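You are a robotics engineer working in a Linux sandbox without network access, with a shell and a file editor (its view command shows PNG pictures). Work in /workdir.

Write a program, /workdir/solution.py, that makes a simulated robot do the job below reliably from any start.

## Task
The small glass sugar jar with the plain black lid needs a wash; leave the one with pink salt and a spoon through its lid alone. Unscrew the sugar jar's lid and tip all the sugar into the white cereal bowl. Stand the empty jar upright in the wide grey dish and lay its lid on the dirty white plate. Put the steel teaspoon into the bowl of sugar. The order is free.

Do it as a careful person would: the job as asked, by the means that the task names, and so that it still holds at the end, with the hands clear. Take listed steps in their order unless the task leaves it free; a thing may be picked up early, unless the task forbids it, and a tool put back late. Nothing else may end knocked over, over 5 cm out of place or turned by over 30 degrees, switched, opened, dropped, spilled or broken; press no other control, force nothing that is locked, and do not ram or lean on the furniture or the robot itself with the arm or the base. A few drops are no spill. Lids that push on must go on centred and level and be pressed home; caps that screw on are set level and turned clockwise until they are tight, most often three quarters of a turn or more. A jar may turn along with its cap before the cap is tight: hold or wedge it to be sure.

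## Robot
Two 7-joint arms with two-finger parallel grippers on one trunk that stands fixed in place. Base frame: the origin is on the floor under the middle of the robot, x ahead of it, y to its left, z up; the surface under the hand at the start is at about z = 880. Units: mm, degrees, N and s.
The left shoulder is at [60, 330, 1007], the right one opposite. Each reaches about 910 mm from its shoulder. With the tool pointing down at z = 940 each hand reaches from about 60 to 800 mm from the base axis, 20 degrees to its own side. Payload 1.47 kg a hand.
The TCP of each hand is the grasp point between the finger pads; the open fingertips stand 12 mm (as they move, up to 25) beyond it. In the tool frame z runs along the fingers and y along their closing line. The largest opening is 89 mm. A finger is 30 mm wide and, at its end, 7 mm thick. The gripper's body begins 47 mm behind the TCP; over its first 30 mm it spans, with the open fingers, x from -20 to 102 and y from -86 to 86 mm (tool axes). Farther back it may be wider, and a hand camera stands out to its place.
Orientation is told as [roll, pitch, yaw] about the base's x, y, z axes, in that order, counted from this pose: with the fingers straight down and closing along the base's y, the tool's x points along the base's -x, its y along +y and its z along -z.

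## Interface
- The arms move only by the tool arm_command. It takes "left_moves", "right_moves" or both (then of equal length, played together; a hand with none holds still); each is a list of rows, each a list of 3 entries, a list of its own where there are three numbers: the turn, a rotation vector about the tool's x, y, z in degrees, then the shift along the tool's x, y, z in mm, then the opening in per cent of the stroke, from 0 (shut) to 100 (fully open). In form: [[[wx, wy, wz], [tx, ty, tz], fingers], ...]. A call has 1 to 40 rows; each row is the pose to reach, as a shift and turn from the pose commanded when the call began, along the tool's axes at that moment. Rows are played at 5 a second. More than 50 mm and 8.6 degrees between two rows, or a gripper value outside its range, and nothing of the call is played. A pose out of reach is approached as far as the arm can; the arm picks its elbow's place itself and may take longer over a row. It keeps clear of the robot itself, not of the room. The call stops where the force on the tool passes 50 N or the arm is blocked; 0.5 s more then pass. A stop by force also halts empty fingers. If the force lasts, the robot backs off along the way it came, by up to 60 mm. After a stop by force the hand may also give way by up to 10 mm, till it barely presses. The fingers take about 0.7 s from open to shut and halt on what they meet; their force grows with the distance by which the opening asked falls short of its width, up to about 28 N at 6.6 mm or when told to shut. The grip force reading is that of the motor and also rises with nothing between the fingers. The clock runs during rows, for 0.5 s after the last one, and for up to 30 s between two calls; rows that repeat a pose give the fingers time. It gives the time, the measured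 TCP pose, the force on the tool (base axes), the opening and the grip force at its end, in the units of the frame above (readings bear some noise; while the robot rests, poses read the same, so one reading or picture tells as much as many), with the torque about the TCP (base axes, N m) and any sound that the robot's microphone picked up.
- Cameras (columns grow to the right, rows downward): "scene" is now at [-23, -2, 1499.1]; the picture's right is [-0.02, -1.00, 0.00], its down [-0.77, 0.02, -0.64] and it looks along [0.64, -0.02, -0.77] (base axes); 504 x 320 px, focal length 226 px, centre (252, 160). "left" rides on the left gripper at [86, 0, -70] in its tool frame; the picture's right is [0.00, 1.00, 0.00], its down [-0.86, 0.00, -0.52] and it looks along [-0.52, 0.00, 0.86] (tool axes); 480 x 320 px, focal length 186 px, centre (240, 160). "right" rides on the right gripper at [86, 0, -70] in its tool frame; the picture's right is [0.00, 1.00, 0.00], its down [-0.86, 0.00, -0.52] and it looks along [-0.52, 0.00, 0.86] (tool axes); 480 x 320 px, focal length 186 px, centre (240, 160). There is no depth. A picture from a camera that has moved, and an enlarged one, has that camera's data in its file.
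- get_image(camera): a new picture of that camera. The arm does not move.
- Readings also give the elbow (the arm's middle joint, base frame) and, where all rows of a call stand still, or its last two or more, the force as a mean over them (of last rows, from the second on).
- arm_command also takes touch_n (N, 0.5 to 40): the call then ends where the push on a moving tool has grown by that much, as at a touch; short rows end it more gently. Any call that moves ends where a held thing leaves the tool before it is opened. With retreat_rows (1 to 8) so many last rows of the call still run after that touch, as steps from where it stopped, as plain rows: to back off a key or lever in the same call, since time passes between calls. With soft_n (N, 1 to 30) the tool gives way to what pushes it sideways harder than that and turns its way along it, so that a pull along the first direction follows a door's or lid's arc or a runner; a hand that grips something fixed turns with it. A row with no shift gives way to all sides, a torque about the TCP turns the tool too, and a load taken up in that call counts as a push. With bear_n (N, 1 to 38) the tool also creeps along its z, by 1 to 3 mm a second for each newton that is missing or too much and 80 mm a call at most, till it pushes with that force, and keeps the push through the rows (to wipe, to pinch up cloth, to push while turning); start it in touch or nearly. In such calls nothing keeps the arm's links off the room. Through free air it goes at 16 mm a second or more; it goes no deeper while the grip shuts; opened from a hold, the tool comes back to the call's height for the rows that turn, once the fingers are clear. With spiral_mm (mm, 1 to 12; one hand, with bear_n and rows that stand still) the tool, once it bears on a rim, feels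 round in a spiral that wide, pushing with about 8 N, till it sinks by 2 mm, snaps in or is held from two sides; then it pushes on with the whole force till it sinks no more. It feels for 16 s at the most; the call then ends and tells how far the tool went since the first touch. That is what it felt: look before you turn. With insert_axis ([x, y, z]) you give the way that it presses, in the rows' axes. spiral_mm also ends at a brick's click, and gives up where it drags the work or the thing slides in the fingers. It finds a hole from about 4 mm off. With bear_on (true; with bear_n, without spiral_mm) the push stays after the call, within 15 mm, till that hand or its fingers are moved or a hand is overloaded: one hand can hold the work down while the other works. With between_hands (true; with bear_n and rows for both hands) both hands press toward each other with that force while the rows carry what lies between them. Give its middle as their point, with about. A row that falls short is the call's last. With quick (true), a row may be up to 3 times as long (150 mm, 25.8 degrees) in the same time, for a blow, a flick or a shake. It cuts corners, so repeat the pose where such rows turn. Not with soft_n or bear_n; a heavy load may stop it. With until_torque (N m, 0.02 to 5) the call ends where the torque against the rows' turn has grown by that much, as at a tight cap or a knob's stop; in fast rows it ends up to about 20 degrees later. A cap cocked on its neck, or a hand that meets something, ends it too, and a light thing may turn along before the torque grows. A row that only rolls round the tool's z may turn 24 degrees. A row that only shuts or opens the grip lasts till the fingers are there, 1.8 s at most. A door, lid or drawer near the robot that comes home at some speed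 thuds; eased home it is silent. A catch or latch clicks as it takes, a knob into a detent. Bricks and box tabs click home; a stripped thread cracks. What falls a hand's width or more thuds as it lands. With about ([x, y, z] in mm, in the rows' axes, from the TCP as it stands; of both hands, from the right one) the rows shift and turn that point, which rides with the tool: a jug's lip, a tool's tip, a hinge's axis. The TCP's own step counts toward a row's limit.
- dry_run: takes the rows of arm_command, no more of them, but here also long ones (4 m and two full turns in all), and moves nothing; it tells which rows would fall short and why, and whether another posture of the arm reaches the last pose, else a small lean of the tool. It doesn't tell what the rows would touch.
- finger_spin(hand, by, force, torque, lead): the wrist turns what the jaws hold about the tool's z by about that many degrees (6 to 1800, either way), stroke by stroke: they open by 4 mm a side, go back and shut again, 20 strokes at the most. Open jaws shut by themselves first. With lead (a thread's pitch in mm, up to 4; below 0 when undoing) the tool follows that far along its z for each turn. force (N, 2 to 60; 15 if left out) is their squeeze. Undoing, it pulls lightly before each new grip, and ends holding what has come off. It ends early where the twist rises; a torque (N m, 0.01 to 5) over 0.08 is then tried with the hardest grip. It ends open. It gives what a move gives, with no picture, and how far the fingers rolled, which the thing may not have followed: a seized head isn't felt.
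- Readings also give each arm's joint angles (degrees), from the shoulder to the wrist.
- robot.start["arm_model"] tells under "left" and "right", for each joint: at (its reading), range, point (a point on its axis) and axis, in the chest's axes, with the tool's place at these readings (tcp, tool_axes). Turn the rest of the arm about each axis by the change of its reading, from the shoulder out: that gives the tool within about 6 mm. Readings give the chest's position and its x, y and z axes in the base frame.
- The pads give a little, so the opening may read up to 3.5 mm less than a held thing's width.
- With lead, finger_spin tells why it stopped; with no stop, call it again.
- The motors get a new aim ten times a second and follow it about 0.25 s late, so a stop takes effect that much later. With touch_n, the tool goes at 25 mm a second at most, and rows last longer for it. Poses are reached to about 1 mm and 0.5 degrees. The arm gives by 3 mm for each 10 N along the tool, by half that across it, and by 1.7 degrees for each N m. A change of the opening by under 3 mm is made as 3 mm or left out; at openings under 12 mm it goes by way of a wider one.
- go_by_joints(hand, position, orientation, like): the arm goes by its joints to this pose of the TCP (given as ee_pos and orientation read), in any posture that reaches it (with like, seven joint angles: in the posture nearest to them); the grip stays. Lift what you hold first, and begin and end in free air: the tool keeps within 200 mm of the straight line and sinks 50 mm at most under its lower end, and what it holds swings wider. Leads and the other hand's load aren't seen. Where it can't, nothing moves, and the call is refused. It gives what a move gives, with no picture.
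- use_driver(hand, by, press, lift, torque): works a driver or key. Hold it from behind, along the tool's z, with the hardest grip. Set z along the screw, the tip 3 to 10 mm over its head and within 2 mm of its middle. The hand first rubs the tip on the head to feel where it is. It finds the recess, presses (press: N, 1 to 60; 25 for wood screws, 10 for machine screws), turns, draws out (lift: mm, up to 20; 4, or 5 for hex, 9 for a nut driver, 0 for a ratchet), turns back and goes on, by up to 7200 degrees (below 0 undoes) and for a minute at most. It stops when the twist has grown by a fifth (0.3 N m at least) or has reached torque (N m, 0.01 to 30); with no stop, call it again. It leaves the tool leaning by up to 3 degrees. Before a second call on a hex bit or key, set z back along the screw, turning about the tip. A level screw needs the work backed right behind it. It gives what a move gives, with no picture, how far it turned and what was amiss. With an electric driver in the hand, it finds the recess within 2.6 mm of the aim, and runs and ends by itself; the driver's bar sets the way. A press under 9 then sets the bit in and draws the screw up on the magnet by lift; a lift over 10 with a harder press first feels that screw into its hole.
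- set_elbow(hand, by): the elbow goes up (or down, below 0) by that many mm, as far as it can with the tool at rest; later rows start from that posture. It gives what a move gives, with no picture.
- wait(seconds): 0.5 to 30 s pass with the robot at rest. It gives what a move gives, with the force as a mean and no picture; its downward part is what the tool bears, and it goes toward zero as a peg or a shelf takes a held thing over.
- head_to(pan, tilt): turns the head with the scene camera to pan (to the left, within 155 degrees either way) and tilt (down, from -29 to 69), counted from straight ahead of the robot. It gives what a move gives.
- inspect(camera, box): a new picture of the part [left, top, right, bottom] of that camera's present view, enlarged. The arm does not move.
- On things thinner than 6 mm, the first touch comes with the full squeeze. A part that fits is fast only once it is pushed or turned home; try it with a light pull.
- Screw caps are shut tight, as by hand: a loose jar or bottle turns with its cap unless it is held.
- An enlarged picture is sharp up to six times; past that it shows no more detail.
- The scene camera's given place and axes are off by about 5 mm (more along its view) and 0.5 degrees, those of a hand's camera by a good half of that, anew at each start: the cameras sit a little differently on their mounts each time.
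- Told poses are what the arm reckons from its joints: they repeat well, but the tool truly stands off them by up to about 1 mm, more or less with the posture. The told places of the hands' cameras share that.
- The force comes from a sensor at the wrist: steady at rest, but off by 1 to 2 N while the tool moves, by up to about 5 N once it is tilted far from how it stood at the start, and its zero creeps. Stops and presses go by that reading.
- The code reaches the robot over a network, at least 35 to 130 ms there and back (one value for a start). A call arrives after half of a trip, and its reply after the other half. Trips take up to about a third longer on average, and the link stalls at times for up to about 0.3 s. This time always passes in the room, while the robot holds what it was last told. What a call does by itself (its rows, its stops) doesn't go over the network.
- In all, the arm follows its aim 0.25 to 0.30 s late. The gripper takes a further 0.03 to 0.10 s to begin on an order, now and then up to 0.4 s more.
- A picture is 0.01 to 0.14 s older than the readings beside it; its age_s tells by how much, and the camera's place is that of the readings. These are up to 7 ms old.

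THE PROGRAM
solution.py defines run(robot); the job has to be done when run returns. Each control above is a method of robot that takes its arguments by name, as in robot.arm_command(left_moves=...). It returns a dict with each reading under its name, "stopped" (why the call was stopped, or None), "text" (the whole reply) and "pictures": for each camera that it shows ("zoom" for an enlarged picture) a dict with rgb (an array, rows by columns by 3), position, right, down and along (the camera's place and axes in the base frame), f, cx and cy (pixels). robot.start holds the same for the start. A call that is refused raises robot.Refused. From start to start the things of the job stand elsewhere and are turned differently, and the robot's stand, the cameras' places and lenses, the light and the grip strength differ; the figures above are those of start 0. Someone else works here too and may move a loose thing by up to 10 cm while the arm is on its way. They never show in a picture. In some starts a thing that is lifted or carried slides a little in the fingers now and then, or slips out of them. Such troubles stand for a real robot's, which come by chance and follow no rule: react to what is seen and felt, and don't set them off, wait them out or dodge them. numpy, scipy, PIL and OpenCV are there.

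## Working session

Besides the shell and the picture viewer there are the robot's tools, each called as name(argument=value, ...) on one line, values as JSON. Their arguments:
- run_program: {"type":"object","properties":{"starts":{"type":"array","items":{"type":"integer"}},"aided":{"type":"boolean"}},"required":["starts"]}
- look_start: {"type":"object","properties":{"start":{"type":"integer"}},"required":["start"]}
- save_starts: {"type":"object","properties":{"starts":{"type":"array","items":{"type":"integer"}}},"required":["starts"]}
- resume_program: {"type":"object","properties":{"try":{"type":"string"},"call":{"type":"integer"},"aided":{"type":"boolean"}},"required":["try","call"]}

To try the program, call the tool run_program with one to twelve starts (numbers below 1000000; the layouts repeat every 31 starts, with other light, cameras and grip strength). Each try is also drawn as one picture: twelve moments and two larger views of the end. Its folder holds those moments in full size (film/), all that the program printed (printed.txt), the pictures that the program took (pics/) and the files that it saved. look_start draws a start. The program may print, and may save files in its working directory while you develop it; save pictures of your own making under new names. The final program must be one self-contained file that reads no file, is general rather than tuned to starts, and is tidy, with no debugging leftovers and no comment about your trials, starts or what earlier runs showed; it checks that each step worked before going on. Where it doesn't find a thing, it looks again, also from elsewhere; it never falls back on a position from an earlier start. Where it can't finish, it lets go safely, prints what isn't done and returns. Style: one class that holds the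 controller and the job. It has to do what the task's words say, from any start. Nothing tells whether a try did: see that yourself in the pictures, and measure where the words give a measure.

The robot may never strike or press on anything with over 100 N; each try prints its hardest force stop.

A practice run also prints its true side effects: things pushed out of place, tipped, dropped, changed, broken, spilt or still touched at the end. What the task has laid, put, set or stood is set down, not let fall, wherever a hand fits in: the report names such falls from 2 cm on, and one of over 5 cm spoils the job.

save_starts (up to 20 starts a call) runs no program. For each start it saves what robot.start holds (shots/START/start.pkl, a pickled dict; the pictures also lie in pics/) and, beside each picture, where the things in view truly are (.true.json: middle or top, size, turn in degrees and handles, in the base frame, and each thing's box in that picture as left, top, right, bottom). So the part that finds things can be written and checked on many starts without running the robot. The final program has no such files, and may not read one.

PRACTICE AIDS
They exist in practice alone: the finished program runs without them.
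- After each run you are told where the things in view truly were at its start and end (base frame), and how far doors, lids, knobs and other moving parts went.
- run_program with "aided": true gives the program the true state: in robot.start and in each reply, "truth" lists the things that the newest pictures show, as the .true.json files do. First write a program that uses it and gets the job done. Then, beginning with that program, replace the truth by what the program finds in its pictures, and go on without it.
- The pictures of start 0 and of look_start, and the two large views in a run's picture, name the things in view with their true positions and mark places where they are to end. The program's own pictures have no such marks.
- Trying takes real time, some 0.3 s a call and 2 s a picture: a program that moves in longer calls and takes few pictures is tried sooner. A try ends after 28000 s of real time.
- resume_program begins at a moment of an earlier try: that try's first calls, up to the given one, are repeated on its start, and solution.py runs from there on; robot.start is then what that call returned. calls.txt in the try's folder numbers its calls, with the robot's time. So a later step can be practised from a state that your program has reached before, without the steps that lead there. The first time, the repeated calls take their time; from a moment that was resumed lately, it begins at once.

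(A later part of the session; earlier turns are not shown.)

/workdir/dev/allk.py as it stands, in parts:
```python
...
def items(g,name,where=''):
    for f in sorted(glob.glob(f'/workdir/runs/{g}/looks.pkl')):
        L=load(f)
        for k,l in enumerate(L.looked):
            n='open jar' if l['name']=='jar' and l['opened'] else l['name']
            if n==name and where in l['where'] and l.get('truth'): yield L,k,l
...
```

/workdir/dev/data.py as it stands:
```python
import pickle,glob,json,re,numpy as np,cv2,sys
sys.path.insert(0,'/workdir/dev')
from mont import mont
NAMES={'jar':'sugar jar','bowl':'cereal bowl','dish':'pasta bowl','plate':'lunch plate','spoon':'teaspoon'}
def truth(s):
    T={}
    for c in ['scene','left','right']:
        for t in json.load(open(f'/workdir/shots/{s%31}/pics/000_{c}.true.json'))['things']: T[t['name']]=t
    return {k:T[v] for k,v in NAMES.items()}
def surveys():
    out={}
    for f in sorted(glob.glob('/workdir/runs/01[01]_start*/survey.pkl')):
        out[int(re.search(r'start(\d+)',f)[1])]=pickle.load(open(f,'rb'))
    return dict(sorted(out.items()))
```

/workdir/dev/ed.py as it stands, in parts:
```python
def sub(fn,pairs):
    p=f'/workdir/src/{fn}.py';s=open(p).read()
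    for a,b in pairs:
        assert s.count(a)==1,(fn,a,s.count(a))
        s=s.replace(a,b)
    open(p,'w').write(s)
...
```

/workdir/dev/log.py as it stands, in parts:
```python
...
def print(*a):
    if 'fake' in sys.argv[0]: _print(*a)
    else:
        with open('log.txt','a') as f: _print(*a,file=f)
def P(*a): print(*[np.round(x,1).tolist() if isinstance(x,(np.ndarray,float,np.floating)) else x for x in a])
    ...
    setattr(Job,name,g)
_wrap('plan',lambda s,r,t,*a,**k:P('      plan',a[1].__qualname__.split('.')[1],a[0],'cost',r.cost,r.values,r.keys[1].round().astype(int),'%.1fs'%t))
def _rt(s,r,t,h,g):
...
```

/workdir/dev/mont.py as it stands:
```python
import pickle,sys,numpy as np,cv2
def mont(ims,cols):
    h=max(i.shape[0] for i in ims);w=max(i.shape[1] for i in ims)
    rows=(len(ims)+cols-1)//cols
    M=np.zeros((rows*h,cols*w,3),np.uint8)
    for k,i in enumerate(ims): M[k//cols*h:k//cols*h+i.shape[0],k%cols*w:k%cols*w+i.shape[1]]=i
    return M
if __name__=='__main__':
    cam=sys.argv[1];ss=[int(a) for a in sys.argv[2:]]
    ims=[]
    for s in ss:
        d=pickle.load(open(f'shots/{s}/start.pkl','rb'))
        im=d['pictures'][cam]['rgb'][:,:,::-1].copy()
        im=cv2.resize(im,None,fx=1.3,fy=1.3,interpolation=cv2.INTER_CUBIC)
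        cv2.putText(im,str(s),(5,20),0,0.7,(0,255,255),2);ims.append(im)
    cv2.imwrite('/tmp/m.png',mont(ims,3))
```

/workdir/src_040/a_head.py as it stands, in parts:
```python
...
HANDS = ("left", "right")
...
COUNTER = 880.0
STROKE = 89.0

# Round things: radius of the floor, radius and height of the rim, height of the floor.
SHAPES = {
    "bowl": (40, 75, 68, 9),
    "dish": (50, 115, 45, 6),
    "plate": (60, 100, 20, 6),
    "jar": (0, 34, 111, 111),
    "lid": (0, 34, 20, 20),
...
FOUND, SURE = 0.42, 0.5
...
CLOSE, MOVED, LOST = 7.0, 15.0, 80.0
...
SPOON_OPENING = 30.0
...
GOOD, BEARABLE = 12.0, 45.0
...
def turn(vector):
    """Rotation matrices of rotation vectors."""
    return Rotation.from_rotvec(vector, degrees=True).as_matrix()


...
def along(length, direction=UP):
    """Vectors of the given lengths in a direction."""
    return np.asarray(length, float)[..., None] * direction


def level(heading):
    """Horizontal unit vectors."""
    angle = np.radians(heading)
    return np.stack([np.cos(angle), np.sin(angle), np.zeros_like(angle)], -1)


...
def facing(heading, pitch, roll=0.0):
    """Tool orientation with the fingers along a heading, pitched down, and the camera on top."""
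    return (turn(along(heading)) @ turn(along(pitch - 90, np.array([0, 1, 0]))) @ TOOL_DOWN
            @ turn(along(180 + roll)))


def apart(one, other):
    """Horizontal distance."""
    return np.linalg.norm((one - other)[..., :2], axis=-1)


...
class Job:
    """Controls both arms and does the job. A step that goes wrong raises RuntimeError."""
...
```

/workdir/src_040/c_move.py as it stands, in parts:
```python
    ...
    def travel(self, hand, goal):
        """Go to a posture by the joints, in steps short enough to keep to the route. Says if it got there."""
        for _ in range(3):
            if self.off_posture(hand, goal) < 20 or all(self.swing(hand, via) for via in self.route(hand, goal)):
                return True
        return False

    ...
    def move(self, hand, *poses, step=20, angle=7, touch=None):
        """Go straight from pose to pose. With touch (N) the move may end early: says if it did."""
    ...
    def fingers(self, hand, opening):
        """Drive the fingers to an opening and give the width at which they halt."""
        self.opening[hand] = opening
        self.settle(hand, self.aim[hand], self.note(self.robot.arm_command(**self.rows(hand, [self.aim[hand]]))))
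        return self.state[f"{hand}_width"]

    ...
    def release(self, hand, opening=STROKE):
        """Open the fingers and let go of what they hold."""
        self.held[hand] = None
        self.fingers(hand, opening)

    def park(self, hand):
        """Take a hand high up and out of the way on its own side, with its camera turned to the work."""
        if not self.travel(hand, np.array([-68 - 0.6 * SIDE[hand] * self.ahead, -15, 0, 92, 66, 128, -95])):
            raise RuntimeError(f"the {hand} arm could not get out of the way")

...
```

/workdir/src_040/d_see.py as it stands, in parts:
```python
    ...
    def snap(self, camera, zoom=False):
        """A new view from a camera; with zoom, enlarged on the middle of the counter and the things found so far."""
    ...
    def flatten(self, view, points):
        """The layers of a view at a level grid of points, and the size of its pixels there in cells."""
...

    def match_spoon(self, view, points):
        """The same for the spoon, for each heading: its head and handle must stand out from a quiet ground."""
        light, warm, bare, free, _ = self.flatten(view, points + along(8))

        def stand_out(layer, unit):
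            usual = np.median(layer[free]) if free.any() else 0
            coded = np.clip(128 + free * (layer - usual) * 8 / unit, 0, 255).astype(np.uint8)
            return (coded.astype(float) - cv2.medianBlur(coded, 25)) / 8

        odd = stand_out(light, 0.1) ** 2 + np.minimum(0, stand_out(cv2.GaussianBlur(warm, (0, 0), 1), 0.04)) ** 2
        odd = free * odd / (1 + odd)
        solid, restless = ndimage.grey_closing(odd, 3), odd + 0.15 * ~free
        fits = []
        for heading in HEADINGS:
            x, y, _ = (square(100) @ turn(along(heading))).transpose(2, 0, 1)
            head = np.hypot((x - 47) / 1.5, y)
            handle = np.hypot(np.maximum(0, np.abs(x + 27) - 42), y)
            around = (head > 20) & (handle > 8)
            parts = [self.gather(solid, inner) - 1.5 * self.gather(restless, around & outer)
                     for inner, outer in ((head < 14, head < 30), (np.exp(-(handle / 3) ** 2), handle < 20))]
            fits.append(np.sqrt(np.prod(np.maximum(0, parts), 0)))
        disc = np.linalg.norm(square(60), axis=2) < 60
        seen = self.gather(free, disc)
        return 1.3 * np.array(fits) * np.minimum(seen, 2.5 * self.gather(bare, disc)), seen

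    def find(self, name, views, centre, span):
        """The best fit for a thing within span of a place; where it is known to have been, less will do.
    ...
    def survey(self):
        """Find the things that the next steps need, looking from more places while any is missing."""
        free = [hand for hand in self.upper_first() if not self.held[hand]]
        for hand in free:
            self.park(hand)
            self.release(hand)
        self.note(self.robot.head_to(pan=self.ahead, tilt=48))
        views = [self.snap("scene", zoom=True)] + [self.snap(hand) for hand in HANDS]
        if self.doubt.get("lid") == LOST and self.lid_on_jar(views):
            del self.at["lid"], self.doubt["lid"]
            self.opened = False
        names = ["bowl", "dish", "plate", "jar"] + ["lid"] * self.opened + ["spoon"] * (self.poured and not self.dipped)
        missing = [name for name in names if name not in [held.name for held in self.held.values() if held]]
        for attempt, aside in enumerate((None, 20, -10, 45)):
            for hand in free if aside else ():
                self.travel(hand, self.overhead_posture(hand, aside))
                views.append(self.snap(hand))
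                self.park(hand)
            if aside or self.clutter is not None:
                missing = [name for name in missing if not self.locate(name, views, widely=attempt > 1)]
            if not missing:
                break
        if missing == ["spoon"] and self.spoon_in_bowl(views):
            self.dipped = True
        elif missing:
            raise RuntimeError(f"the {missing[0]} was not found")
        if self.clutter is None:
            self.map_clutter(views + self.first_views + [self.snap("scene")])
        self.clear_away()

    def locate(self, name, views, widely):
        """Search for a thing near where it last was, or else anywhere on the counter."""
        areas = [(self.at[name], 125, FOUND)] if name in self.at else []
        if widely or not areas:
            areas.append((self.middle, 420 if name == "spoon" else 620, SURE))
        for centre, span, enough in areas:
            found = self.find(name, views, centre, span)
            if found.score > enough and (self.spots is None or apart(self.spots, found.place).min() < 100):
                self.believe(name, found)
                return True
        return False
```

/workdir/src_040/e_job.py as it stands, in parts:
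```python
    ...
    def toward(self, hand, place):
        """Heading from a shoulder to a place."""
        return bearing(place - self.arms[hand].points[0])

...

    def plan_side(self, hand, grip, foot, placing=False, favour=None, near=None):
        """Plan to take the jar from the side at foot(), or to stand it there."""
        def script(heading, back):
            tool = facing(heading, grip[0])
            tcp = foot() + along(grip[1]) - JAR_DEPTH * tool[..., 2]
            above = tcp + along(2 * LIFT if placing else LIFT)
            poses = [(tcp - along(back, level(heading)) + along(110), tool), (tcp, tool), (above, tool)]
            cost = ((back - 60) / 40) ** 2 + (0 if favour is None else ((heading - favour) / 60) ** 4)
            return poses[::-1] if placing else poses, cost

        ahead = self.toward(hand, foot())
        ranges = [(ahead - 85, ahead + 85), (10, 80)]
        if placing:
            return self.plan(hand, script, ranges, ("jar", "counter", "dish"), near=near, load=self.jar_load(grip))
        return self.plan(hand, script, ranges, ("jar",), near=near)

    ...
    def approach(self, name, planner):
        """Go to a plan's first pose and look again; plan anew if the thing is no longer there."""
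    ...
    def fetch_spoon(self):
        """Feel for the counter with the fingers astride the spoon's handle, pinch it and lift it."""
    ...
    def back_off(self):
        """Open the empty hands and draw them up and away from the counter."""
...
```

View /tmp/m.png

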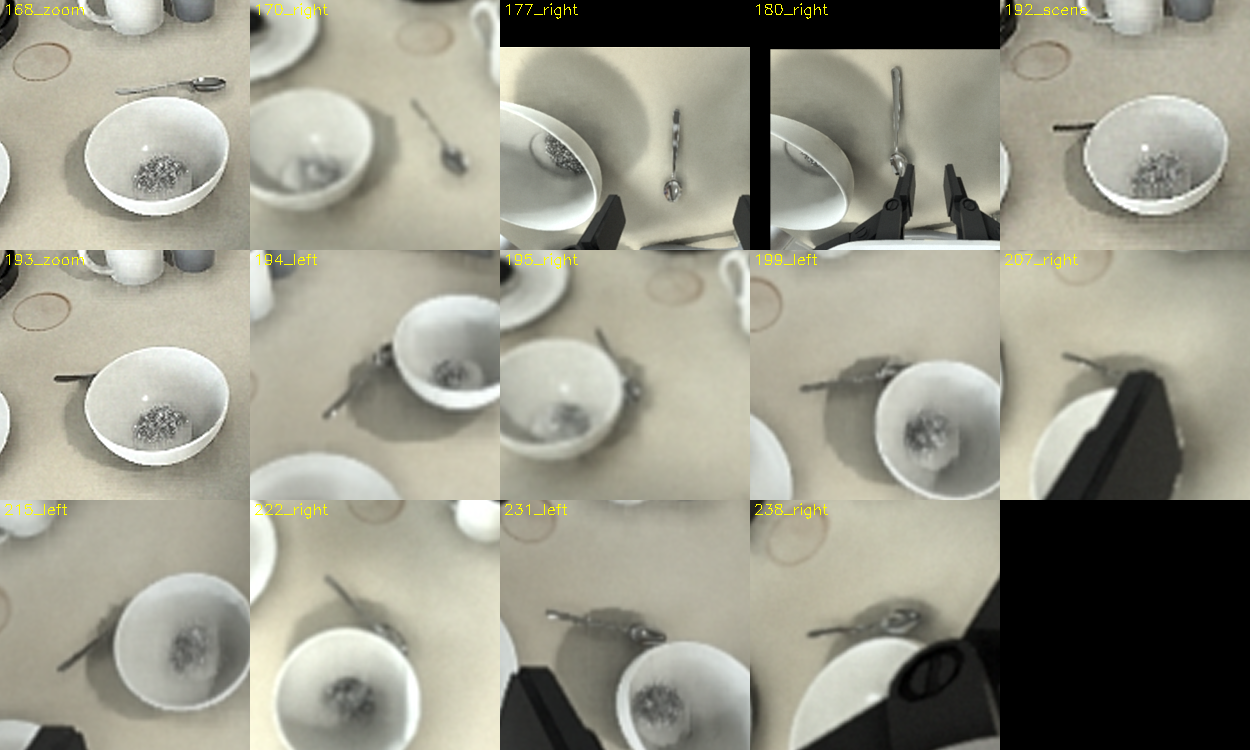

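```bash
cd /workdir && cat dev/build.py dev/aid.py dev/fault.py dev/fault.txt dev/res.txt dev/allk.py dev/ed.py; ls runs | grep -E "start(4|35|66|97|128|159)$"; nproc
```

```text
import sys
src=''.join(open(f'/workdir/src/{n}.py').read() for n in('a_head','b_model','c_move','d_see','e_job'))
for x in sys.argv[1:]: src+='\n\n'+open(f'/workdir/dev/{x}.py').read()
open('/workdir/solution.py','w').write(src)
import pickle
NAMES={'jar':'sugar jar','bowl':'cereal bowl','dish':'pasta bowl','plate':'lunch plate','spoon':'teaspoon','lid':'sugar jar lid'}
def _truth(s,d):
    tr=d.get('truth') or []
    T=s.__dict__.setdefault('T',{})
    for t in (tr['things'] if isinstance(tr,dict) else tr):
        o=T.get(t['name']);T[t['name']]=t
        n={v:k for k,v in NAMES.items()}.get(t['name'])
        if o and n and n in s.at and apart(np.array(o['centre']),np.array(t['centre']))>8 and apart(s.at[n],np.array(t['centre']))>12:
            P('!! MOVED',n,o['centre'],t['centre'],t.get('tilt'),'t',s.state['time_s'],'hand dist before',[round(np.linalg.norm(p-o['centre'])) for p in s.__dict__.get('lastp',[])],'after',[round(np.linalg.norm(s.pose(h)[0]-o['centre'])) for h in HANDS],[f.name for f in traceback.extract_stack()[-7:-2]])
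    s.lastp=[s.pose(h)[0] for h in HANDS]
    return T
_note0=Job.note
def note(s,d):
    _note0(s,d);_truth(s,d)
    for h in HANDS:
        if s.held[h] and 'time_s' in d and NAMES[s.held[h].name] in [t['name'] for t in d.get('truth') or []]:
            t=s.T[NAMES[s.held[h].name]];p,R=s.pose(h);P('        inhand',s.held[h].name,(np.array(t['centre'])-p)@R,t.get('tilt'),s.state[h+'_width'])
    return d
Job.note=note
_find=Job.find
def find(s,name,views,centre,span):
    f=_find(s,name,views,centre,span)
    if 'T' not in s.__dict__: _truth(s,s.robot.start)
    for r in REPLIES: _truth(s,r)
    REPLIES.clear()
    t=s.T.get(NAMES[name]);LOOKED[-1]['truth']=t
    if t:
        c=np.array(t['centre'],float);e=apart(f.place,c);dh=(f.heading-t['yaw']+180)%360-180 if name=='spoon' else 0
        bad=f.score<FOUND+.05 or e>(12 if name in('jar','lid','spoon') else 22) or abs(dh)>10
        P('!! poor' if bad else '        true',name,'err',(f.place-c)[:2],dh,'score %.2f shown %.2f'%(f.score,f.shown),len(LOOKED)-1,LOOKED[-1]['where'])
        if bad and TRUST: f.place=np.r_[c[:2],f.place[2]];f.heading=t['yaw'];f.score=1
    return f
Job.find=find
TRUST=False
import os,re
FAULT=eval(open('/workdir/dev/fault.txt').read())
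_mv0=Job.move
def _key(robot):
    return tuple(np.round(robot.start['right_ee_pos']).astype(int))
def _drop(s,h):
    P('!! INJECT drop',s.held[h].name,s.pose(h)[0],s.state['time_s'])
    keep=s.opening[h];s.opening[h]=min(STROKE,s.state[h+'_width']+15);s.note(s.robot.arm_command(**s.rows(h,[s.aim[h]])));s.opening[h]=keep
    s.fingers(h,0.0)
def _mvf(s,h,*poses,**k):
    f=s.__dict__.get('fault')
    if f is None:
        m=re.search(r'start(\d+)',os.getcwd());n=int(m.group(1)) if m else None
        if n is None:
            c=int(open('/workdir/dev/fault.n').read());open('/workdir/dev/fault.n','w').write(str(c+1));n=c
        f=s.fault=list(FAULT[n%len(FAULT)]);P('!! FAULT',f,os.getcwd())
    stack='/'.join(x.name for x in traceback.extract_stack() if x.name in('unscrew','lay_lid','approach','set_down','dip_spoon','stand_jar','pour'))
    if f and s.held[h] and s.held[h].name==f[0][0] and stack==f[0][1]:
        share=f.pop(0)[2]
        path=[p for a,b in zip((s.aim[h],)+poses,poses) for p in between(a,b,10,7)]
        n=int(share*len(path))
        if n: _mv0(s,h,*path[1:n:2],path[n-1],**k)
        _drop(s,h)
    return _mv0(s,h,*poses,**k)
Job.move=_mvf
[[('lid','unscrew',0),('spoon','dip_spoon/approach',0.3)],
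 [('lid','unscrew',1),('spoon','dip_spoon/approach',0.6)],
 [('lid','unscrew/lay_lid/approach',0.25),('spoon','dip_spoon/approach',0.8)],
 [('lid','unscrew/lay_lid/approach',0.5),('spoon','dip_spoon',0)],
 [('lid','unscrew/lay_lid/approach',0.8),('jar','stand_jar/approach',0.5)],
 [('lid','unscrew/lay_lid/set_down',0),('jar','stand_jar/set_down',0)]]
('019_start67',dict(opened=True,poured=True,pours=1))
"""allk.py RUNGLOB name [where-substring] : re-run find on stored looks"""
from looks import *
import collections
def items(g,name,where=''):
    for f in sorted(glob.glob(f'/workdir/runs/{g}/looks.pkl')):
        L=load(f)
        for k,l in enumerate(L.looked):
            n='open jar' if l['name']=='jar' and l['opened'] else l['name']
            if n==name and where in l['where'] and l.get('truth'): yield L,k,l
if __name__=='__main__':
    G=collections.defaultdict(list)
    for L,k,l in items(*sys.argv[1:]):
        f=L.find(k);c=np.array(l['truth']['centre'],float);e=apart(f.place,c);dh=(f.heading-l['truth']['yaw']+180)%360-180
        d=np.linalg.norm(L.view(l['ids'][-1]).position-c)
        G[l['where']].append(f"{L.name[9:]}:{k} d{d:.0f} s{f.score:.2f}/{f.shown:.1f} e{e:.0f}"+(f' h{dh:.0f}' if l['name']=='spoon' else ''))
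    for w,v in G.items(): print(w,' | '.join(v))
def sub(fn,pairs):
    p=f'/workdir/src/{fn}.py';s=open(p).read()
    for a,b in pairs:
        assert s.count(a)==1,(fn,a,s.count(a))
        s=s.replace(a,b)
    open(p,'w').write(s)
def doc(fn,items):
    pairs=[]
    for head,text in items:
        ind=' '*(len(head)-len(head.lstrip())+4)
        pairs.append((head+'\n',f'{head}\n{ind}"""{text}"""\n'))
    sub(fn,pairs)
010_start97
013_start4
017_start35
018_start66
022_start4
023_start4
030_start128
031_start159
2
```

```bash
cd /workdir && cat dev/fake.py | head -90; grep -h "MOVED spoon" runs/*/log.txt | cut -c1-90 | head -40
```

```text
"""kinematic stand-in for checking the planner offline"""
import sys,pickle,json,io,contextlib,time,traceback;sys.path[:0]=['/workdir','/workdir/dev']
import numpy as np
import solution as S
from types import SimpleNamespace as NS
from data import truth,NAMES
import bg,copy,os
class Fake:
    class Refused(Exception): pass
    def __init__(s,n):
        s.n=n;s.start=pickle.load(open(f'/workdir/shots/{n}/start.pkl','rb'));s.T=truth(n);s.start['truth']=list(s.T.values())
        s.j=S.Job(s);s.q={h:s.j.joints(h) for h in S.HANDS};s.aim=dict(s.j.aim);s.w={h:89 for h in S.HANDS};s.t=0;s.k=0;s.near={}
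    def rep(s,stop=None):
        d={'stopped':stop,'time_s':round(s.t,1)}
        for h in S.HANDS:
            p,R=[x[0] for x in s.j.forward(h,s.q[h])[:2]]
            d.update({h+'_ee_pos':p.round(1).tolist(),h+'_orientation':S.Rotation.from_matrix(R@S.TOOL_DOWN).as_euler('xyz',degrees=True).tolist(),h+'_joint angles':s.q[h].tolist(),h+'_width':s.w[h],h+'_ft_force':[0,0,0]})
        return d
    def clear(s,h,Q,kind):
        job=s.job;c,r=job.balls(h,Q,s.w[h]);d=bg.dist(s.n,c)
        where='/'.join(f.name for f in traceback.extract_stack() if f.name in('survey','park','unscrew','pour','hold_jar','stand_jar','lay_lid','fetch_lid','fetch_spoon','dip_spoon'))
        names=[f.name for f in traceback.extract_stack()];held=job.held[h];tcp,tool=job.forward(h,Q)[:2]
        if held:
            ring=33*S.level(np.arange(0,360,20.))
            P={'spoon':lambda:held.head+np.outer(np.linspace(20,-120,15),held.axes[:,0]),'lid':lambda:ring+(0,0,19),
               'jar':lambda:np.vstack([held.foot+ring@S.facing(0.,held.grip[0])+z*held.axis for z in(0,50,105)])}[held.name]()
            X=tcp[:,None]+P@tool.transpose(0,2,1)
        for k in('bowl','plate','dish','jar'):
            if k not in job.at or k=='jar' and kind=='R' and names[-4]!='approach' and 'approach' not in names and where.split('/')[-1] in('unscrew','hold_jar','stand_jar'): continue
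            _,R,H,_=S.SHAPES[k];p=job.at[k];f=lambda Y:np.hypot(S.apart(Y,p)-R,np.where(S.apart(Y,p)>R,np.maximum(0,Y[...,2]-p[2]-H),Y[...,2]-p[2]-H))
            d['*'+k]=f(c)
            if held and not(held.name=='spoon' and k=='bowl' and 'approach' not in names):
                v=f(X).min();key=('**'+k,held.name+':'+where.split('/')[-1])
                if v<s.near.get(key,(999,))[0]: s.near[key]=(v,'')
        for k,v in d.items():
            v=v-r;key=(k,kind+':'+where.split('/')[-1]+':'+h[0]);i=np.unravel_index(v.argmin(),v.shape)[1]
            if v.min()<s.near.get(key,(999,))[0]: s.near[key]=(v.min(),i)
    def go_by_joints(s,hand,position,orientation,like):
        s.clear(hand,np.linspace(s.q[hand],like,8),'J')
        s.t+=.8+np.abs(s.q[hand]-like).max()/45;s.q[hand]=np.array(like);s.aim[hand]=tuple(x[0] for x in s.j.forward(hand,like)[:2]);return s.rep()
    def dry_run(s,**k): return {}
    def head_to(s,**k): return s.rep()
    def arm_command(s,touch_n=None,**k):
        (h,rows),=k.items();h=h[:-6];p0,R0=s.aim[h]
        for w,t,g in rows:
            s.aim[h]=(p0+R0@t,R0@S.turn(np.array(w,float)));q0=s.q[h];s.q[h]=s.j.inverse(h,s.q[h][None],s.aim[h],4)[0];s.t+=.2;s.clear(h,np.linspace(q0,s.q[h],4),'R')
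            s.w[h]=g*.89 if g else (6 if s.w[h]<40 else 66)
        s.t+=.6
        return s.rep('touch' if touch_n else None)
def snap(j,*a,**k): return None
S.Job.handle_in_bowl=lambda *a:1;S.Job.grains_in_jar=lambda *a:0
def find(j,name,views,centre,span):
    t=j.robot.T.get(name);p=j.at[name] if name in j.at else np.array(t['centre'][:2]+[880.])
    return NS(score=1,place=p.copy(),heading=t['yaw'] if t else 0,doubt=3,shown=1)
_mc=S.Job.map_clutter
def map_clutter(j,views):
    import glob,cv2
    fs=[f for f in sorted(glob.glob('/workdir/runs/*/looks.pkl')) if int(f.split('_start')[1].split('/')[0])%31==j.robot.n%31 and not any(k in f for k in('/020','/021','/024','/025'))]
    if not fs: return _mc(j,j.first_views)
    from looks import load
    L=load(fs[-1]);ids=L.looked[0]['ids'];_mc(j,[L.view(i) for i in range(max(ids)+2)])
S.Job.snap=snap;S.Job.find=find;S.Job.map_clutter=map_clutter
ROUTES=[]
_route=S.Job.route
def route(j,hand,goal):
    ROUTES.append(dict(hand=hand,goal=goal,state={k:v for k,v in j.state.items() if k.startswith(('left','right'))},at=copy.deepcopy(j.at),opening=dict(j.opening),held=bool(j.held[hand]),mapped=j.clutter is not None))
    return _route(j,hand,goal)
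S.Job.route=route
if __name__=='__main__':
    for n in map(int,sys.argv[1:]):
        ROUTES.clear();r=Fake(n);buf=io.StringIO();t=time.time();err=''
        with contextlib.redirect_stdout(buf):
            try: r.job=S.Job(r);r.job.random=np.random.default_rng(int(os.environ.get('SEED',0)));r.job.run()
            except Exception as e: err=repr(e);traceback.print_exc(file=buf)
        open(f'/tmp/fake{n}.txt','w').write(buf.getvalue())
        L=buf.getvalue().split('\n');used=[]
        for i,l in enumerate(L):
            if l.strip().startswith('plan'): last=l.split()
            if l.strip().startswith('use'): used.append(l.split()[1])
            if 'Trouble' in l: used.append(l)
        print(n,'cpu %.0f'%(time.time()-t),'t %.0f'%r.t,err,' '.join(used),'|',' '.join(f'{k[0]}@{k[1]}#{v[1]}={v[0]:.0f}' for k,v in sorted(r.near.items(),key=lambda x:x[1][0]) if v[0]<(70 if k[0] in('cupboard','rack') else 30 if k[0][0]!='*' else 12)),flush=True)
        pickle.dump(ROUTES,open(f'/tmp/routes{n}.pkl','wb'))
!! MOVED spoon [708.0, -35.0, 887.0] [622.0, -53.0, 887.0] 18 t 218.0 hand dist before [75
!! MOVED spoon [647.0, -168.0, 885.0] [661.0, -176.0, 885.0] 173 t 260.0 hand dist before 
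!! MOVED spoon [689.0, -155.0, 887.0] [714.0, -134.0, 887.0] 0 t 240.3 hand dist before [7
!! MOVED spoon [714.0, -134.0, 887.0] [736.0, -116.0, 887.0] 0 t 241.9 hand dist before [7
!! MOVED spoon [462.0, 68.0, 887.0] [459.0, 77.0, 887.0] 13 t 351.8 hand dist before [579,
!! MOVED spoon [459.0, 77.0, 887.0] [454.0, 93.0, 887.0] 13 t 351.8 hand dist before [573,
!! MOVED spoon [454.0, 93.0, 887.0] [435.0, 151.0, 887.0] 0 t 353.4 hand dist before [563,
```

```bash
cd /workdir && PYTHONPATH=dev python - <<'E'
from ed import *
sub('a_head',[("STROKE = 89.0\n","STROKE = 89.0\nHAND_CAMERA = np.array([86.0, 0.0, -70.0])\n")])
sub('d_see',[
('''    def match_spoon(self, view, points):
''','''    def behind_things(self, view, points):
        """Which points of the counter the round things hide from a view."""
        rays = (view.position - points) / (view.position - points)[..., 2:]
        hidden = np.zeros(points.shape[:2], bool)
        for name in self.at.keys() & SHAPES.keys():
            floor, rim, top, _ = SHAPES[name]
            for share in np.linspace(0, 1, 4):
                hidden |= apart(points + rays * top * share, self.at[name]) < floor + (rim - floor) * share ** 0.7 + 4
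        return hidden

    def match_spoon(self, view, points):
'''),
('''        light, warm, bare, free, _ = self.flatten(view, points + along(8))
''','''        light, warm, bare, free, _ = self.flatten(view, points + along(8))
        free &= ~self.behind_things(view, points)
'''),
('''if not self.locate(name, views, widely=attempt > 1)]''','''if not self.locate(name, views, attempt)]'''),
('''    def locate(self, name, views, widely):
        """Search for a thing near where it last was, or else anywhere on the counter."""
        areas = [(self.at[name], 125, FOUND)] if name in self.at else []
        if widely or not areas:
            areas.append((self.middle, 420 if name == "spoon" else 620, SURE))
        for centre, span, enough in areas:
            found = self.find(name, views, centre, span)
''','''    def close_views(self, place):
        """A view of a place from a free hand a little way over it, if one can get there."""
        plans = [self.plan_peek(hand, place) for hand in HANDS if not self.held[hand]]
        for plan in sorted(plans, key=lambda plan: plan.cost):
            if plan.cost < BEARABLE:
                self.travel(plan.hand, plan.first)
                view = self.snap(plan.hand)
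                self.park(plan.hand)
                return [view]
        return []

    def locate(self, name, views, attempt):
        """Search for a thing near where it last was, or else anywhere; in later attempts, look closer at a faint fit."""
        areas = [(self.at[name], 125, FOUND)] if name in self.at else []
        if attempt > 1 or not areas:
            areas.append((self.middle, 420 if name == "spoon" else 620, SURE))
        for centre, span, enough in areas:
            found = self.find(name, views, centre, span)
            if found.score <= enough and attempt and self.clutter is not None:
                found = self.find(name, self.close_views(found.place) or views, found.place, 125)
'''),
])
sub('e_job',[('''    def plan_side(self''','''    def plan_peek(self, hand, place):
        """Plan to hold the hand's camera over a place, looking down past the fingers."""
        def script(heading, pitch, height, short):
            tool = facing(heading, pitch)
            camera = place + along(height) - along(short, level(heading))
            return [(camera - tool @ HAND_CAMERA, tool)], ((height - 260) / 30) ** 2 + (short / 20) ** 2

        ahead = self.toward(hand, place)
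        return self.plan(hand, script, [(ahead - 90, ahead + 90), (50, 72), (240, 420), (0, 100)])

    def plan_side(self''')])
E
sed -i "s/r.values,r.keys\[1\].round().astype(int),'%.1fs'%t/r.values,r.keys[-1].round().astype(int),'%.1fs'%t/" dev/log.py
cat > dev/awk.py <<'E'
"""experiment: lay the spoon at awkward places, then search for it and pick it up again (aided)"""
def _gap(s,place,heading):
    pts=place+along(np.linspace(-70,58,12),level(heading));r=np.r_[[4]*9,[14]*3]
    return {n:(apart(pts,p)-r-SHAPES[n][1]).min() for n,p in s.at.items() if n in SHAPES},s.room(pts+along(10)).min()
def _lay(s,hand,rng,k):
    load=s.held[hand];want=['bowl','bowl','dish','bowl','jar','bowl','plate','bowl'][k%8]
    for _ in range(3000):
        place=s.at[want]*(1,1,0)+along(COUNTER)+rng.uniform(90,190)*level(rng.uniform(0,360));heading=rng.uniform(0,360)
        g,room=_gap(s,place,heading)
        if not(-4<g[want]<14 and min(v for n,v in g.items() if n!=want)>5 and room>30 and apart(s.spots,place).min()<15): continue
        def script(d):
            tool=turn(along(heading+d))@load.axes.T;tcp=place+along(5)+50*level(heading+d)-tool@load.head
            return [(tcp+along(90),tool),(tcp,tool),(tcp-30*tool[...,2]+along(70),tool)],0*d
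        s.tries=getattr(s,'tries',0)+1
        plan=s.plan(hand,script,[(-1,1)],('counter',),SPOON_OPENING,load=SimpleNamespace(**{**vars(load),'balls':load.balls*(1,1,1,0.1)+np.r_[load.axes[:,2]*14,0]}))
        if plan.cost<35 or s.tries>25 and plan.cost<44: break
        if s.tries>40: raise SystemError('no place')
    s.tries=0
    above,down,away=s.approach(None,lambda:plan).poses()
    s.move(hand,above,(down[0]+along(8),down[1]));s.move(hand,(down[0]-along(3),down[1]),step=3,touch=2)
    s.release(hand,SPOON_OPENING);s.move(hand,away);s.release(hand)
    for _ in range(200):
        old=place+rng.uniform(60,100)*level(rng.uniform(0,360))
        if min(_gap(s,old,heading)[0].values())>20: break
    s.at['spoon'],s.doubt['spoon'],s.spoon_heading=old,MOVED,heading
    P('!! LAID',k,want,place,heading,'gap',g[want],'old',old)
    return place
def _awk(s):
    rng=np.random.default_rng(int(abs(s.robot.start['right_ee_pos'][0])*10));s.survey();s.poured=True;laid=None
    for k in range(7):
        for t in range(3):
            try:
                t0=s.state['time_s'];s.survey();P('!! located',k,s.at['spoon'],'%.0fs'%(s.state['time_s']-t0))
                if laid is not None and t==0: s.find('spoon',s.close_views(laid+rng.normal(0,25,3)*(1,1,0)) or s.first_views,s.at['spoon'],125)
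                s.fetch_spoon();break
            except s.mishaps as e: P('!! Trouble',k,str(e));s.back_off()
        else: return
        if k<6:
            try: laid=_lay(s,[h for h in HANDS if s.held[h]][0],rng,k)
            except s.mishaps as e: P('!! Trouble laying',k,str(e));s.back_off();laid=None
Job.run=_awk
E
python dev/build.py log aid awk && python -c "import solution" && cat dev/ev.sh
```

```text
#!/bin/bash
# ev.sh RUN : notable lines of each try
for d in $(ls -d /workdir/runs/$1_start* | sort -V); do echo "== ${d##*/}"; grep -E "^!!|Trouble|Some|Error|^Not|^Done" $d/log.txt | grep -v "!! key.* so far" | cut -c1-${2:-220}; done
```

run_program(starts=[4,13,26], aided=true)

```text
start 4: the program ran to its end; ended at 494 s after 340 calls; force stops 1, the hardest at 56 N; side effects: worktop is still touched; teaspoon is still touched; sugar jar/cap is still touched; picture: runs/044_start4/film.png
truly, at the start (base frame, mm): sugar jar middle [294.0, -153.0, 932.0], turned -144.0 degrees; cereal bowl middle [476.0, -91.0, 914.0], turned 161.0 degrees; pasta bowl middle [341.0, -376.0, 902.0], turned -102.0 degrees; sugar jar lid middle [294.0, -153.0, 981.0], turned -144.0 degrees; lunch plate middle [547.0, 165.0, 890.0], turned -19.0 degrees; teaspoon middle [623.0, -137.0, 887.0], turned -106.0 degrees; lid middle [530.0, 338.0, 996.0], turned -60.0 degrees
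truly, at the end (base frame, mm): sugar jar middle [291.0, -154.0, 933.0], turned -147.0 degrees; cereal bowl middle [457.0, -81.0, 914.0], turned 153.0 degrees; pasta bowl middle [341.0, -376.0, 902.0], turned -102.0 degrees; sugar jar lid middle [290.0, -153.0, 982.0], turned -147.0 degrees; lunch plate middle [547.0, 165.0, 890.0], turned -19.0 degrees; teaspoon middle [373.0, -181.0, 887.0], turned 38.0 degrees; tea drawer middle [469.0, 0.0, 754.0], slid to 0.0 (shut 0.0, open 420.0); sponge middle [550.0, -405.0, 896.0]; dish brush middle [625.0, -328.0, 900.0], turned 1.0 degrees; cutlery drawer middle [467.0, -500.0, 752.0], slid to 0.0 (shut 0.0, open 420.0); latte mug middle [775.0, -225.0, 947.0], turned -75.0 degrees; mug middle [772.0, -110.0, 927.0], turned 105.0 degrees; plastic beaker middle [645.0, -504.0, 943.0], turned -90.0 degrees; plastic beaker middle [645.0, -504.0, 977.0], turned -90.0 degrees; steel pot clip middle [705.0, -688.0, 1259.0], turned -90.0 degrees; frother plunger middle [705.0, -714.0, 1232.0], turned -90.0 degrees
truly, parts that move: toaster browning dial turns from 0 (shut) to 250 (open) degrees: 100 at the start, 100 to 100 on the way, 100 at the end; toaster lever slides from 0 (shut) to 76 (open) mm: -0 at the start, -0 to -0 on the way, -0 at the end; spray bottle trigger turns from 0 (shut) to 20 (open) degrees: -0 at the start, -0 to -0 on the way, -0 at the end; kettle switch turns from 0 (shut) to 14 (open) degrees: 0 at the start, 0 to 0 on the way, 0 at the end; tea drawer slides from 0 (shut) to 420 (open) mm: 0 at the start, 0 to 0 on the way, 0 at the end; kettle lid turns from 0 (shut) to 82 (open) degrees: -0 at the start, -0 to -0 on the way, -0 at the end; cutlery drawer slides from 0 (shut) to 420 (open) mm: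 0 at the start, 0 to 0 on the way, 0 at the end
CRASH KeyError('spoon')

start 13: the program ran to its end; ended at 168 s after 109 calls; force stops 0; side effects: none; picture: runs/044_start13/film.png
truly, at the start (base frame, mm): sugar jar middle [439.0, -113.0, 932.0], turned -142.0 degrees; cereal bowl middle [713.0, -53.0, 914.0], turned 44.0 degrees; pasta bowl middle [495.0, -548.0, 902.0], turned 12.0 degrees; sugar jar lid middle [439.0, -113.0, 981.0], turned -142.0 degrees; lunch plate middle [755.0, 200.0, 890.0], turned -90.0 degrees; teaspoon middle [758.0, -219.0, 887.0], turned 178.0 degrees; lid middle [680.0, 338.0, 996.0], turned -60.0 degrees
truly, at the end (base frame, mm): sugar jar middle [439.0, -113.0, 932.0], turned -142.0 degrees; cereal bowl middle [713.0, -53.0, 914.0], turned 44.0 degrees; pasta bowl middle [495.0, -548.0, 902.0], turned 12.0 degrees; sugar jar lid middle [439.0, -113.0, 981.0], turned -142.0 degrees; lunch plate middle [755.0, 200.0, 890.0], turned -90.0 degrees; teaspoon middle [780.0, -129.0, 887.0], turned -172.0 degrees
truly, parts that move: spray bottle trigger turns from 0 (shut) to 20 (open) degrees: -0 at the start, -0 to -0 on the way, -0 at the end; kettle switch turns from 0 (shut) to 14 (open) degrees: 0 at the start, 0 to 0 on the way, 0 at the end; cutlery drawer slides from 0 (shut) to 420 (open) mm: 0 at the start, 0 to 0 on the way, 0 at the end; tea drawer slides from 0 (shut) to 420 (open) mm: 0 at the start, 0 to 0 on the way, 0 at the end

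start 26: the program ran to its end; ended at 238 s after 142 calls; force stops 1, the hardest at 50 N; side effects: teaspoon is still touched; picture: runs/044_start26/film.png
truly, at the start (base frame, mm): sugar jar middle [303.0, -10.0, 932.0], turned 152.0 degrees; cereal bowl middle [511.0, 95.0, 914.0], turned -71.0 degrees; pasta bowl middle [435.0, -436.0, 902.0], turned 80.0 degrees; sugar jar lid middle [303.0, -10.0, 981.0], turned 152.0 degrees; lunch plate middle [512.0, 318.0, 890.0], turned -90.0 degrees; teaspoon middle [635.0, -53.0, 887.0], turned 1.0 degrees; sponge middle [550.0, -255.0, 896.0]; lid middle [530.0, 488.0, 996.0], turned -60.0 degrees
truly, at the end (base frame, mm): sugar jar middle [303.0, -10.0, 932.0], turned 152.0 degrees; cereal bowl middle [513.0, 132.0, 914.0], turned -87.0 degrees; pasta bowl middle [435.0, -436.0, 902.0], turned 80.0 degrees; sugar jar lid middle [303.0, -10.0, 981.0], turned 152.0 degrees; lunch plate middle [512.0, 318.0, 890.0], turned -90.0 degrees; teaspoon middle [375.0, 162.0, 908.0], turned 149.0 degrees; tea drawer middle [469.0, 150.0, 754.0], slid to 0.0 (shut 0.0, open 420.0); kettle switch middle [743.0, 213.0, 918.0], turned to 0.0 degrees (shut 0.0, open 14.0); juice box middle [530.0, 488.0, 939.0], turned -60.0 degrees; steel pot clip middle [705.0, -537.0, 1259.0], turned -90.0 degrees; frother plunger middle [705.0, -564.0, 1232.0], turned -90.0 degrees; mug middle [772.0, 40.0, 927.0], turned 105.0 degrees; cutlery caddy middle [717.0, -568.0, 1212.0], turned -90.0 degrees; plastic spoon middle [741.0, -554.0, 1234.0], turned 10.0 degrees; dish brush middle [625.0, -178.0, 900.0], turned 1.0 degrees; sponge middle [550.0, -255.0, 896.0]
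truly, parts that move: kettle lid turns from 0 (shut) to 82 (open) degrees: -0 at the start, -0 to -0 on the way, -0 at the end; spray bottle trigger turns from 0 (shut) to 20 (open) degrees: -0 at the start, -0 to -0 on the way, -0 at the end; kettle switch turns from 0 (shut) to 14 (open) degrees: 0 at the start, 0 to 0 on the way, 0 at the end; tea drawer slides from 0 (shut) to 420 (open) mm: 0 at the start, 0 to 0 on the way, 0 at the end; cutlery drawer slides from 0 (shut) to 420 (open) mm: 0 at the start, 0 to 0 on the way, 0 at the end; toaster lever slides from 0 (shut) to 76 (open) mm: -0 at the start, -0 to -0 on the way, -0 at the end
CRASH KeyError('spoon')
```

```bash
cd /workdir; bash dev/ev.sh 044 170; grep -A12 Traceback runs/044_start4/log.txt | tail -8; grep -A22 Traceback runs/044_start26/log.txt | tail -8
```

```text
== 044_start4
!! located 0 [627.4, -135.9, 880.0] 9s
!! MOVED spoon [623.0, -137.0, 887.0] [606.0, -80.0, 887.0] 15 t 75.7 hand dist before [731, 74] after [731, 40] ['_awk', 'fetch_spoon', 'close_in', 'g', 'move']
!! poor spoon err [-0.8, -3.8] 175.0 score 0.28 shown 0.63 11 fetch_spoon/close_in
!! MOVED spoon [606.0, -75.0, 887.0] [602.0, -51.0, 887.0] 13 t 77.1 hand dist before [682, 65] after [683, 63] ['run', '_awk', 'fetch_spoon', 'g', 'move']
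!! Trouble 0 the right hand missed the spoon
!! located 0 [603.8, -51.8, 880.0] 10s
!! poor spoon err [7.0, 16.8] 0.0 score 0.59 shown 0.64 19 fetch_spoon/close_in
!! LAID 0 bowl [592.8, -32.8, 880.0] 244.4 gap 1.3 old [623.4, 24.6, 880.0]
!! poor spoon err [1.3, -2.8] 7.0 score 0.42 shown 2.76 24 survey
!! located 1 [591.3, -42.8, 880.0] 9s
!! poor spoon err [5.7, 13.8] 3.0 score 0.56 shown 0.63 28 fetch_spoon/close_in
!! MOVED bowl [476.0, -91.0, 914.0] [456.0, -90.0, 914.0] 0 t 196.2 hand dist before [642, 136] after [642, 178] ['_lay', 'g', 'approach', 'g', 'move']
!! LAID 1 bowl [582.1, -191.9, 880.0] 114.8 gap 6.1 old [630.6, -258.7, 880.0]
!! poor spoon err [6.2, 5.8] -3.0 score 0.33 shown 3.00 33 survey
!! poor spoon err [6.5, 2.8] -3.2 score 0.34 shown 5.00 34 survey
!! located 2 [586.9, -187.2, 880.0] 46s
!! poor spoon err [0.6, 14.3] 2.0 score 0.42 shown 0.79 39 fetch_spoon/close_in
!! LAID 2 dish [439.1, -263.3, 880.0] 303.0 gap 12.4 old [500.7, -259.5, 880.0]
!! poor spoon err [-1.2, 2.9] -0.4 score 0.47 shown 2.71 44 survey
!! located 3 [438.8, -262.1, 880.0] 9s
!! poor spoon err [-5.4, 10.0] -3.0 score 0.46 shown 1.00 46 fetch_spoon/approach
!! poor spoon err [39.6, 100.2] -146.2 score 0.26 shown 0.96 47 fetch_spoon/close_in
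!! Trouble 3 the spoon is no longer where it was
!! located 3 [434.6, -255.0, 880.0] 8s
!! poor spoon err [-4.6, 4.8] -3.0 score 0.45 shown 0.85 54 fetch_spoon/close_in
!! poor spoon err [-8.4, 12.6] -3.0 score 0.53 shown 0.63 55 fetch_spoon/close_in
!! MOVED bowl [456.0, -90.0, 914.0] [457.0, -82.0, 914.0] 0 t 384.3 hand dist before [638, 159] after [638, 135] ['run', '_awk', '_lay', 'g', 'move']
!! LAID 3 bowl [396.2, -194.0, 880.0] 23.7 gap -2.0 old [320.8, -220.2, 880.0]
!! poor spoon err [30.7, 80.5] -112.3 score 0.27 shown 1.82 60 survey
!! poor spoon err [30.7, 80.5] -112.3 score 0.24 shown 3.23 61 survey
!! poor spoon err [-11.9, 92.0] 51.8 score 0.26 shown 0.19 62 survey
!! poor spoon err [-9.0, -10.8] -3.2 score 0.27 shown 4.80 63 survey
!! located 4 [395.1, -181.4, 880.0] 68s
!! route left 1 [67] worst 2465 at 5/12 487.4
!! stopped 490.8 stopped (left hand): the force on the tool passed its limit at 56 N (the readings are from after the stop); the commanded pose is now the measured one
!! Trouble laying 4 the left arm was stopped on its way
KeyError: 'spoon'
!! CRASH KeyError('spoon')
== 044_start13
!! located 0 [754.8, -221.2, 880.0] 9s
!! MOVED spoon [758.0, -219.0, 887.0] [764.0, -195.0, 887.0] 13 t 76.8 hand dist before [844, 111] after [844, 76] ['_awk', 'fetch_spoon', 'close_in', 'g', 'move']
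!! MOVED spoon [764.0, -195.0, 887.0] [774.0, -160.0, 888.0] 24 t 76.8 hand dist before [830, 80] after [830, 80] ['run', '_awk', 'fetch_spoon', 'close_in', 'has_moved']
!! poor spoon err [10.9, -6.3] 1.9 score 0.31 shown 0.99 10 fetch_spoon/close_in
!! Trouble 0 the spoon is no longer where it was
!! MOVED spoon [774.0, -160.0, 888.0] [780.0, -129.0, 887.0] 13 t 78.6 hand dist before [811, 97] after [811, 96] ['_awk', 'back_off', 'release', 'g', 'fingers']
!! poor spoon err [-4.9, -1.9] -1.5 score 0.29 shown 2.71 15 survey
!! poor spoon err [-61.7, -195.3] -7.3 score 0.30 shown 4.70 16 survey
!! poor spoon err [-123.9, -247.5] -106.0 score 0.33 shown 1.00 17 survey
!! poor spoon err [-6.7, -2.4] 3.4 score 0.33 shown 6.70 18 survey
!! poor spoon err [-1.1, -3.1] 4.0 score 0.43 shown 0.80 19 survey
!! located 0 [778.9, -132.1, 880.0] 79s
!! Trouble 0 the right hand has no safe way to the spoon
!! located 0 [778.9, -132.1, 880.0] 6s
!! Trouble 0 the right hand has no safe way to the spoon
Done 167.0
== 044_start26
!! located 0 [635.0, -52.0, 880.0] 9s
!! LAID 0 bowl [534.8, -44.7, 880.0] 301.8 gap 3.5 old [500.5, -109.2, 880.0]
!! located 1 [536.7, -46.2, 880.0] 8s
!! poor spoon err [2.1, -2.8] 5.3 score 0.42 shown 0.46 20 fetch_spoon/close_in
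!! MOVED bowl [511.0, 95.0, 914.0] [513.0, 132.0, 914.0] 0 t 152.0 hand dist before [558, 129] after [559, 157] ['_lay', 'g', 'approach', 'g', 'move']
!! LAID 1 bowl [379.5, 158.9, 880.0] 151.4 gap 0.4 old [313.3, 213.3, 880.0]
!! located 2 [375.6, 163.1, 880.0] 12s
!! poor spoon err [4.6, -0.7] -0.1 score 0.42 shown 0.75 28 fetch_spoon/close_in
!! poor spoon err [-12.0, 8.9] -0.8 score 0.30 shown 0.39 29 fetch_spoon/close_in
!! route left 1 [76] worst 7378 at 6/12 203.4
!! stopped 234.4 stopped (left hand): the force on the tool passed its limit at 50 N (the readings are from after the stop); the commanded pose is now the measured one
!! Trouble laying 2 the left arm was stopped on its way
KeyError: 'spoon'
!! CRASH KeyError('spoon')
    try: job=Job(Spy(robot));job.run();P('Done',job.state['time_s'])
                             ~~~~~~~^^
  File "solution.py", line 1465, in _awk
    t0=s.state['time_s'];s.survey();P('!! located',k,s.at['spoon'],'%.0fs'%(s.state['time_s']-t0))
                                                     ~~~~^^^^^^^^^
KeyError: 'spoon'

!! CRASH KeyError('spoon')
    try: job=Job(Spy(robot));job.run();P('Done',job.state['time_s'])
                             ~~~~~~~^^
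  File "solution.py", line 1465, in _awk
    t0=s.state['time_s'];s.survey();P('!! located',k,s.at['spoon'],'%.0fs'%(s.state['time_s']-t0))
                                                     ~~~~^^^^^^^^^
KeyError: 'spoon'

!! CRASH KeyError('spoon')
```

```bash
cd /workdir && grep -B6 -A3 "worst 2465" runs/044_start4/log.txt | cut -c1-200; grep -B5 -A3 "worst 7378" runs/044_start26/log.txt | cut -c1-200; grep "plan_pinch" runs/044_start13/log.txt | tail -4
python - <<'E'
import glob,re
# posture changes with a load in the real runs
out=[]
for f in glob.glob('/workdir/runs/03[0-9]_start*/log.txt')+glob.glob('/workdir/runs/041*/log.txt'):
    L=open(f).read().split('\n')
    for i,l in enumerate(L):
        if ' route ' in l and ' plan ' in L[i-1] and (re.search('plan_dip|plan_pour',L[i-1]) or len(re.findall(r'\[(.*?)\]',L[i-1])[0].split(','))>=4 and 'pinch' not in L[i-1] and 'twist' not in L[i-1]):
            m=re.search(r'\[(\d+)\] worst (\d+)',l)
            if m: out.append((int(m[1]),int(m[2]),L[i-1].split()[1],f.split('/')[-2]))
print(len(out),sorted(out)[-14:])
E
python dev/looks.py 3 044_start4:11 044_start4:46 044_start4:47 044_start4:62 044_start13:19 044_start13:17 044_start26:29 044_start4:39 044_start26:28
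```

```text
    484.5 fetch_spoon left [388.8, -187.0, 905.1] F [-0.6, 0.3, 0.5] T [-0.03, -0.08, -0.01] w 29.7 0.1 touch
    485.3 shift left [388.8, -187.0, 905.1] F [-0.7, 0.4, 0.3] T [-0.05, -0.08, -0.01] w 29.7 0.1 
    486.5 grip left [388.9, -187.0, 905.4] F [-0.1, -0.2, 0.8] T [-0.02, -0.07, -0.01] w 7.3 27.5 
        inhand spoon [-9.1, 0.0, 21.1] 8 7.3
    487.4 fetch_spoon left [388.5, -186.2, 928.4] F [-0.4, -0.1, -0.8] T [-0.08, -0.03, -0.02] w 7.3 27.6 
      plan <locals> left cost 26.9 [0.9, 42.1, -80.3] [-14, 74, 119, 113, -61, 110, -168] 1.2s
!! route left 1 [67] worst 2465 at 5/12 487.4
        inhand spoon [-9.1, -0.1, 18.1] 5 7.3
!! stopped 490.8 stopped (left hand): the force on the tool passed its limit at 56 N (the readings are from after the stop); the commanded pose is now the measured one
!! key 490.8 stops so far 1, the hardest at 56 N
      plan <locals> left cost 74009.0 [0.2, 27.3, -148.2] [62, 69, 1, 21, -1, 72, -120] 2.0s
      plan <locals> left cost 15476.3 [-0.6, 43.4, -43.9] [73, 63, -1, 25, 1, 83, 158] 1.8s
      plan <locals> left cost 305.5 [0.8, 11.1, 151.0] [58, 55, 1, 29, 0, 94, 104] 1.5s
      plan <locals> left cost 122.4 [-0.0, 75.4, 122.4] [58, 54, 20, 32, -16, 96, -14] 1.6s
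      plan <locals> left cost 17.9 [-0.7, 11.4, 14.7] [-103, -51, 137, 44, 31, 93, 160] 1.6s
!! route left 1 [76] worst 7378 at 6/12 203.4
!! stopped 234.4 stopped (left hand): the force on the tool passed its limit at 50 N (the readings are from after the stop); the commanded pose is now the measured one
!! key 234.4 stops so far 1, the hardest at 50 N
        inhand spoon [-12.7, -0.1, 20.7] 3 7.5
      plan plan_pinch left cost 311.0 [-33.2, 16.0, -0.5] [44, 71, -32, 29, 16, 50, -128] 0.3s
      plan plan_pinch left cost 313.1 [34.7, -15.0, -0.9] [42, 69, -20, 31, 0, 49, 57] 0.3s
      plan plan_pinch right cost 37.2 [-17.5, -16.0, 29.4] [-14, 81, 97, 44, -79, 80, -159] 0.4s
      plan plan_pinch right cost 54.8 [15.9, 16.0, 27.9] [24, 62, -40, 40, 54, 74, -13] 0.4s
53 [(89, 0, 'plan_dip', '030_start124'), (89, 0, 'plan_dip', '030_start131'), (90, 0, 'plan_dip', '030_start133'), (99, 0, 'plan_dip', '030_start129'), (102, 0, 'plan_dip', '030_start132'), (103, 0, 'plan_dip', '030_start133'), (104, 0, 'plan_dip', '030_start132'), (105, 0, 'plan_dip', '030_start132'), (106, 0, 'plan_dip', '030_start132'), (106, 0, 'plan_side', '030_start151'), (108, 0, 'plan_dip', '030_start127'), (108, 0, 'plan_dip', '030_start132'), (109, 0, 'plan_dip', '030_start132'), (119, 0, 'plan_dip', '030_start125')]
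```

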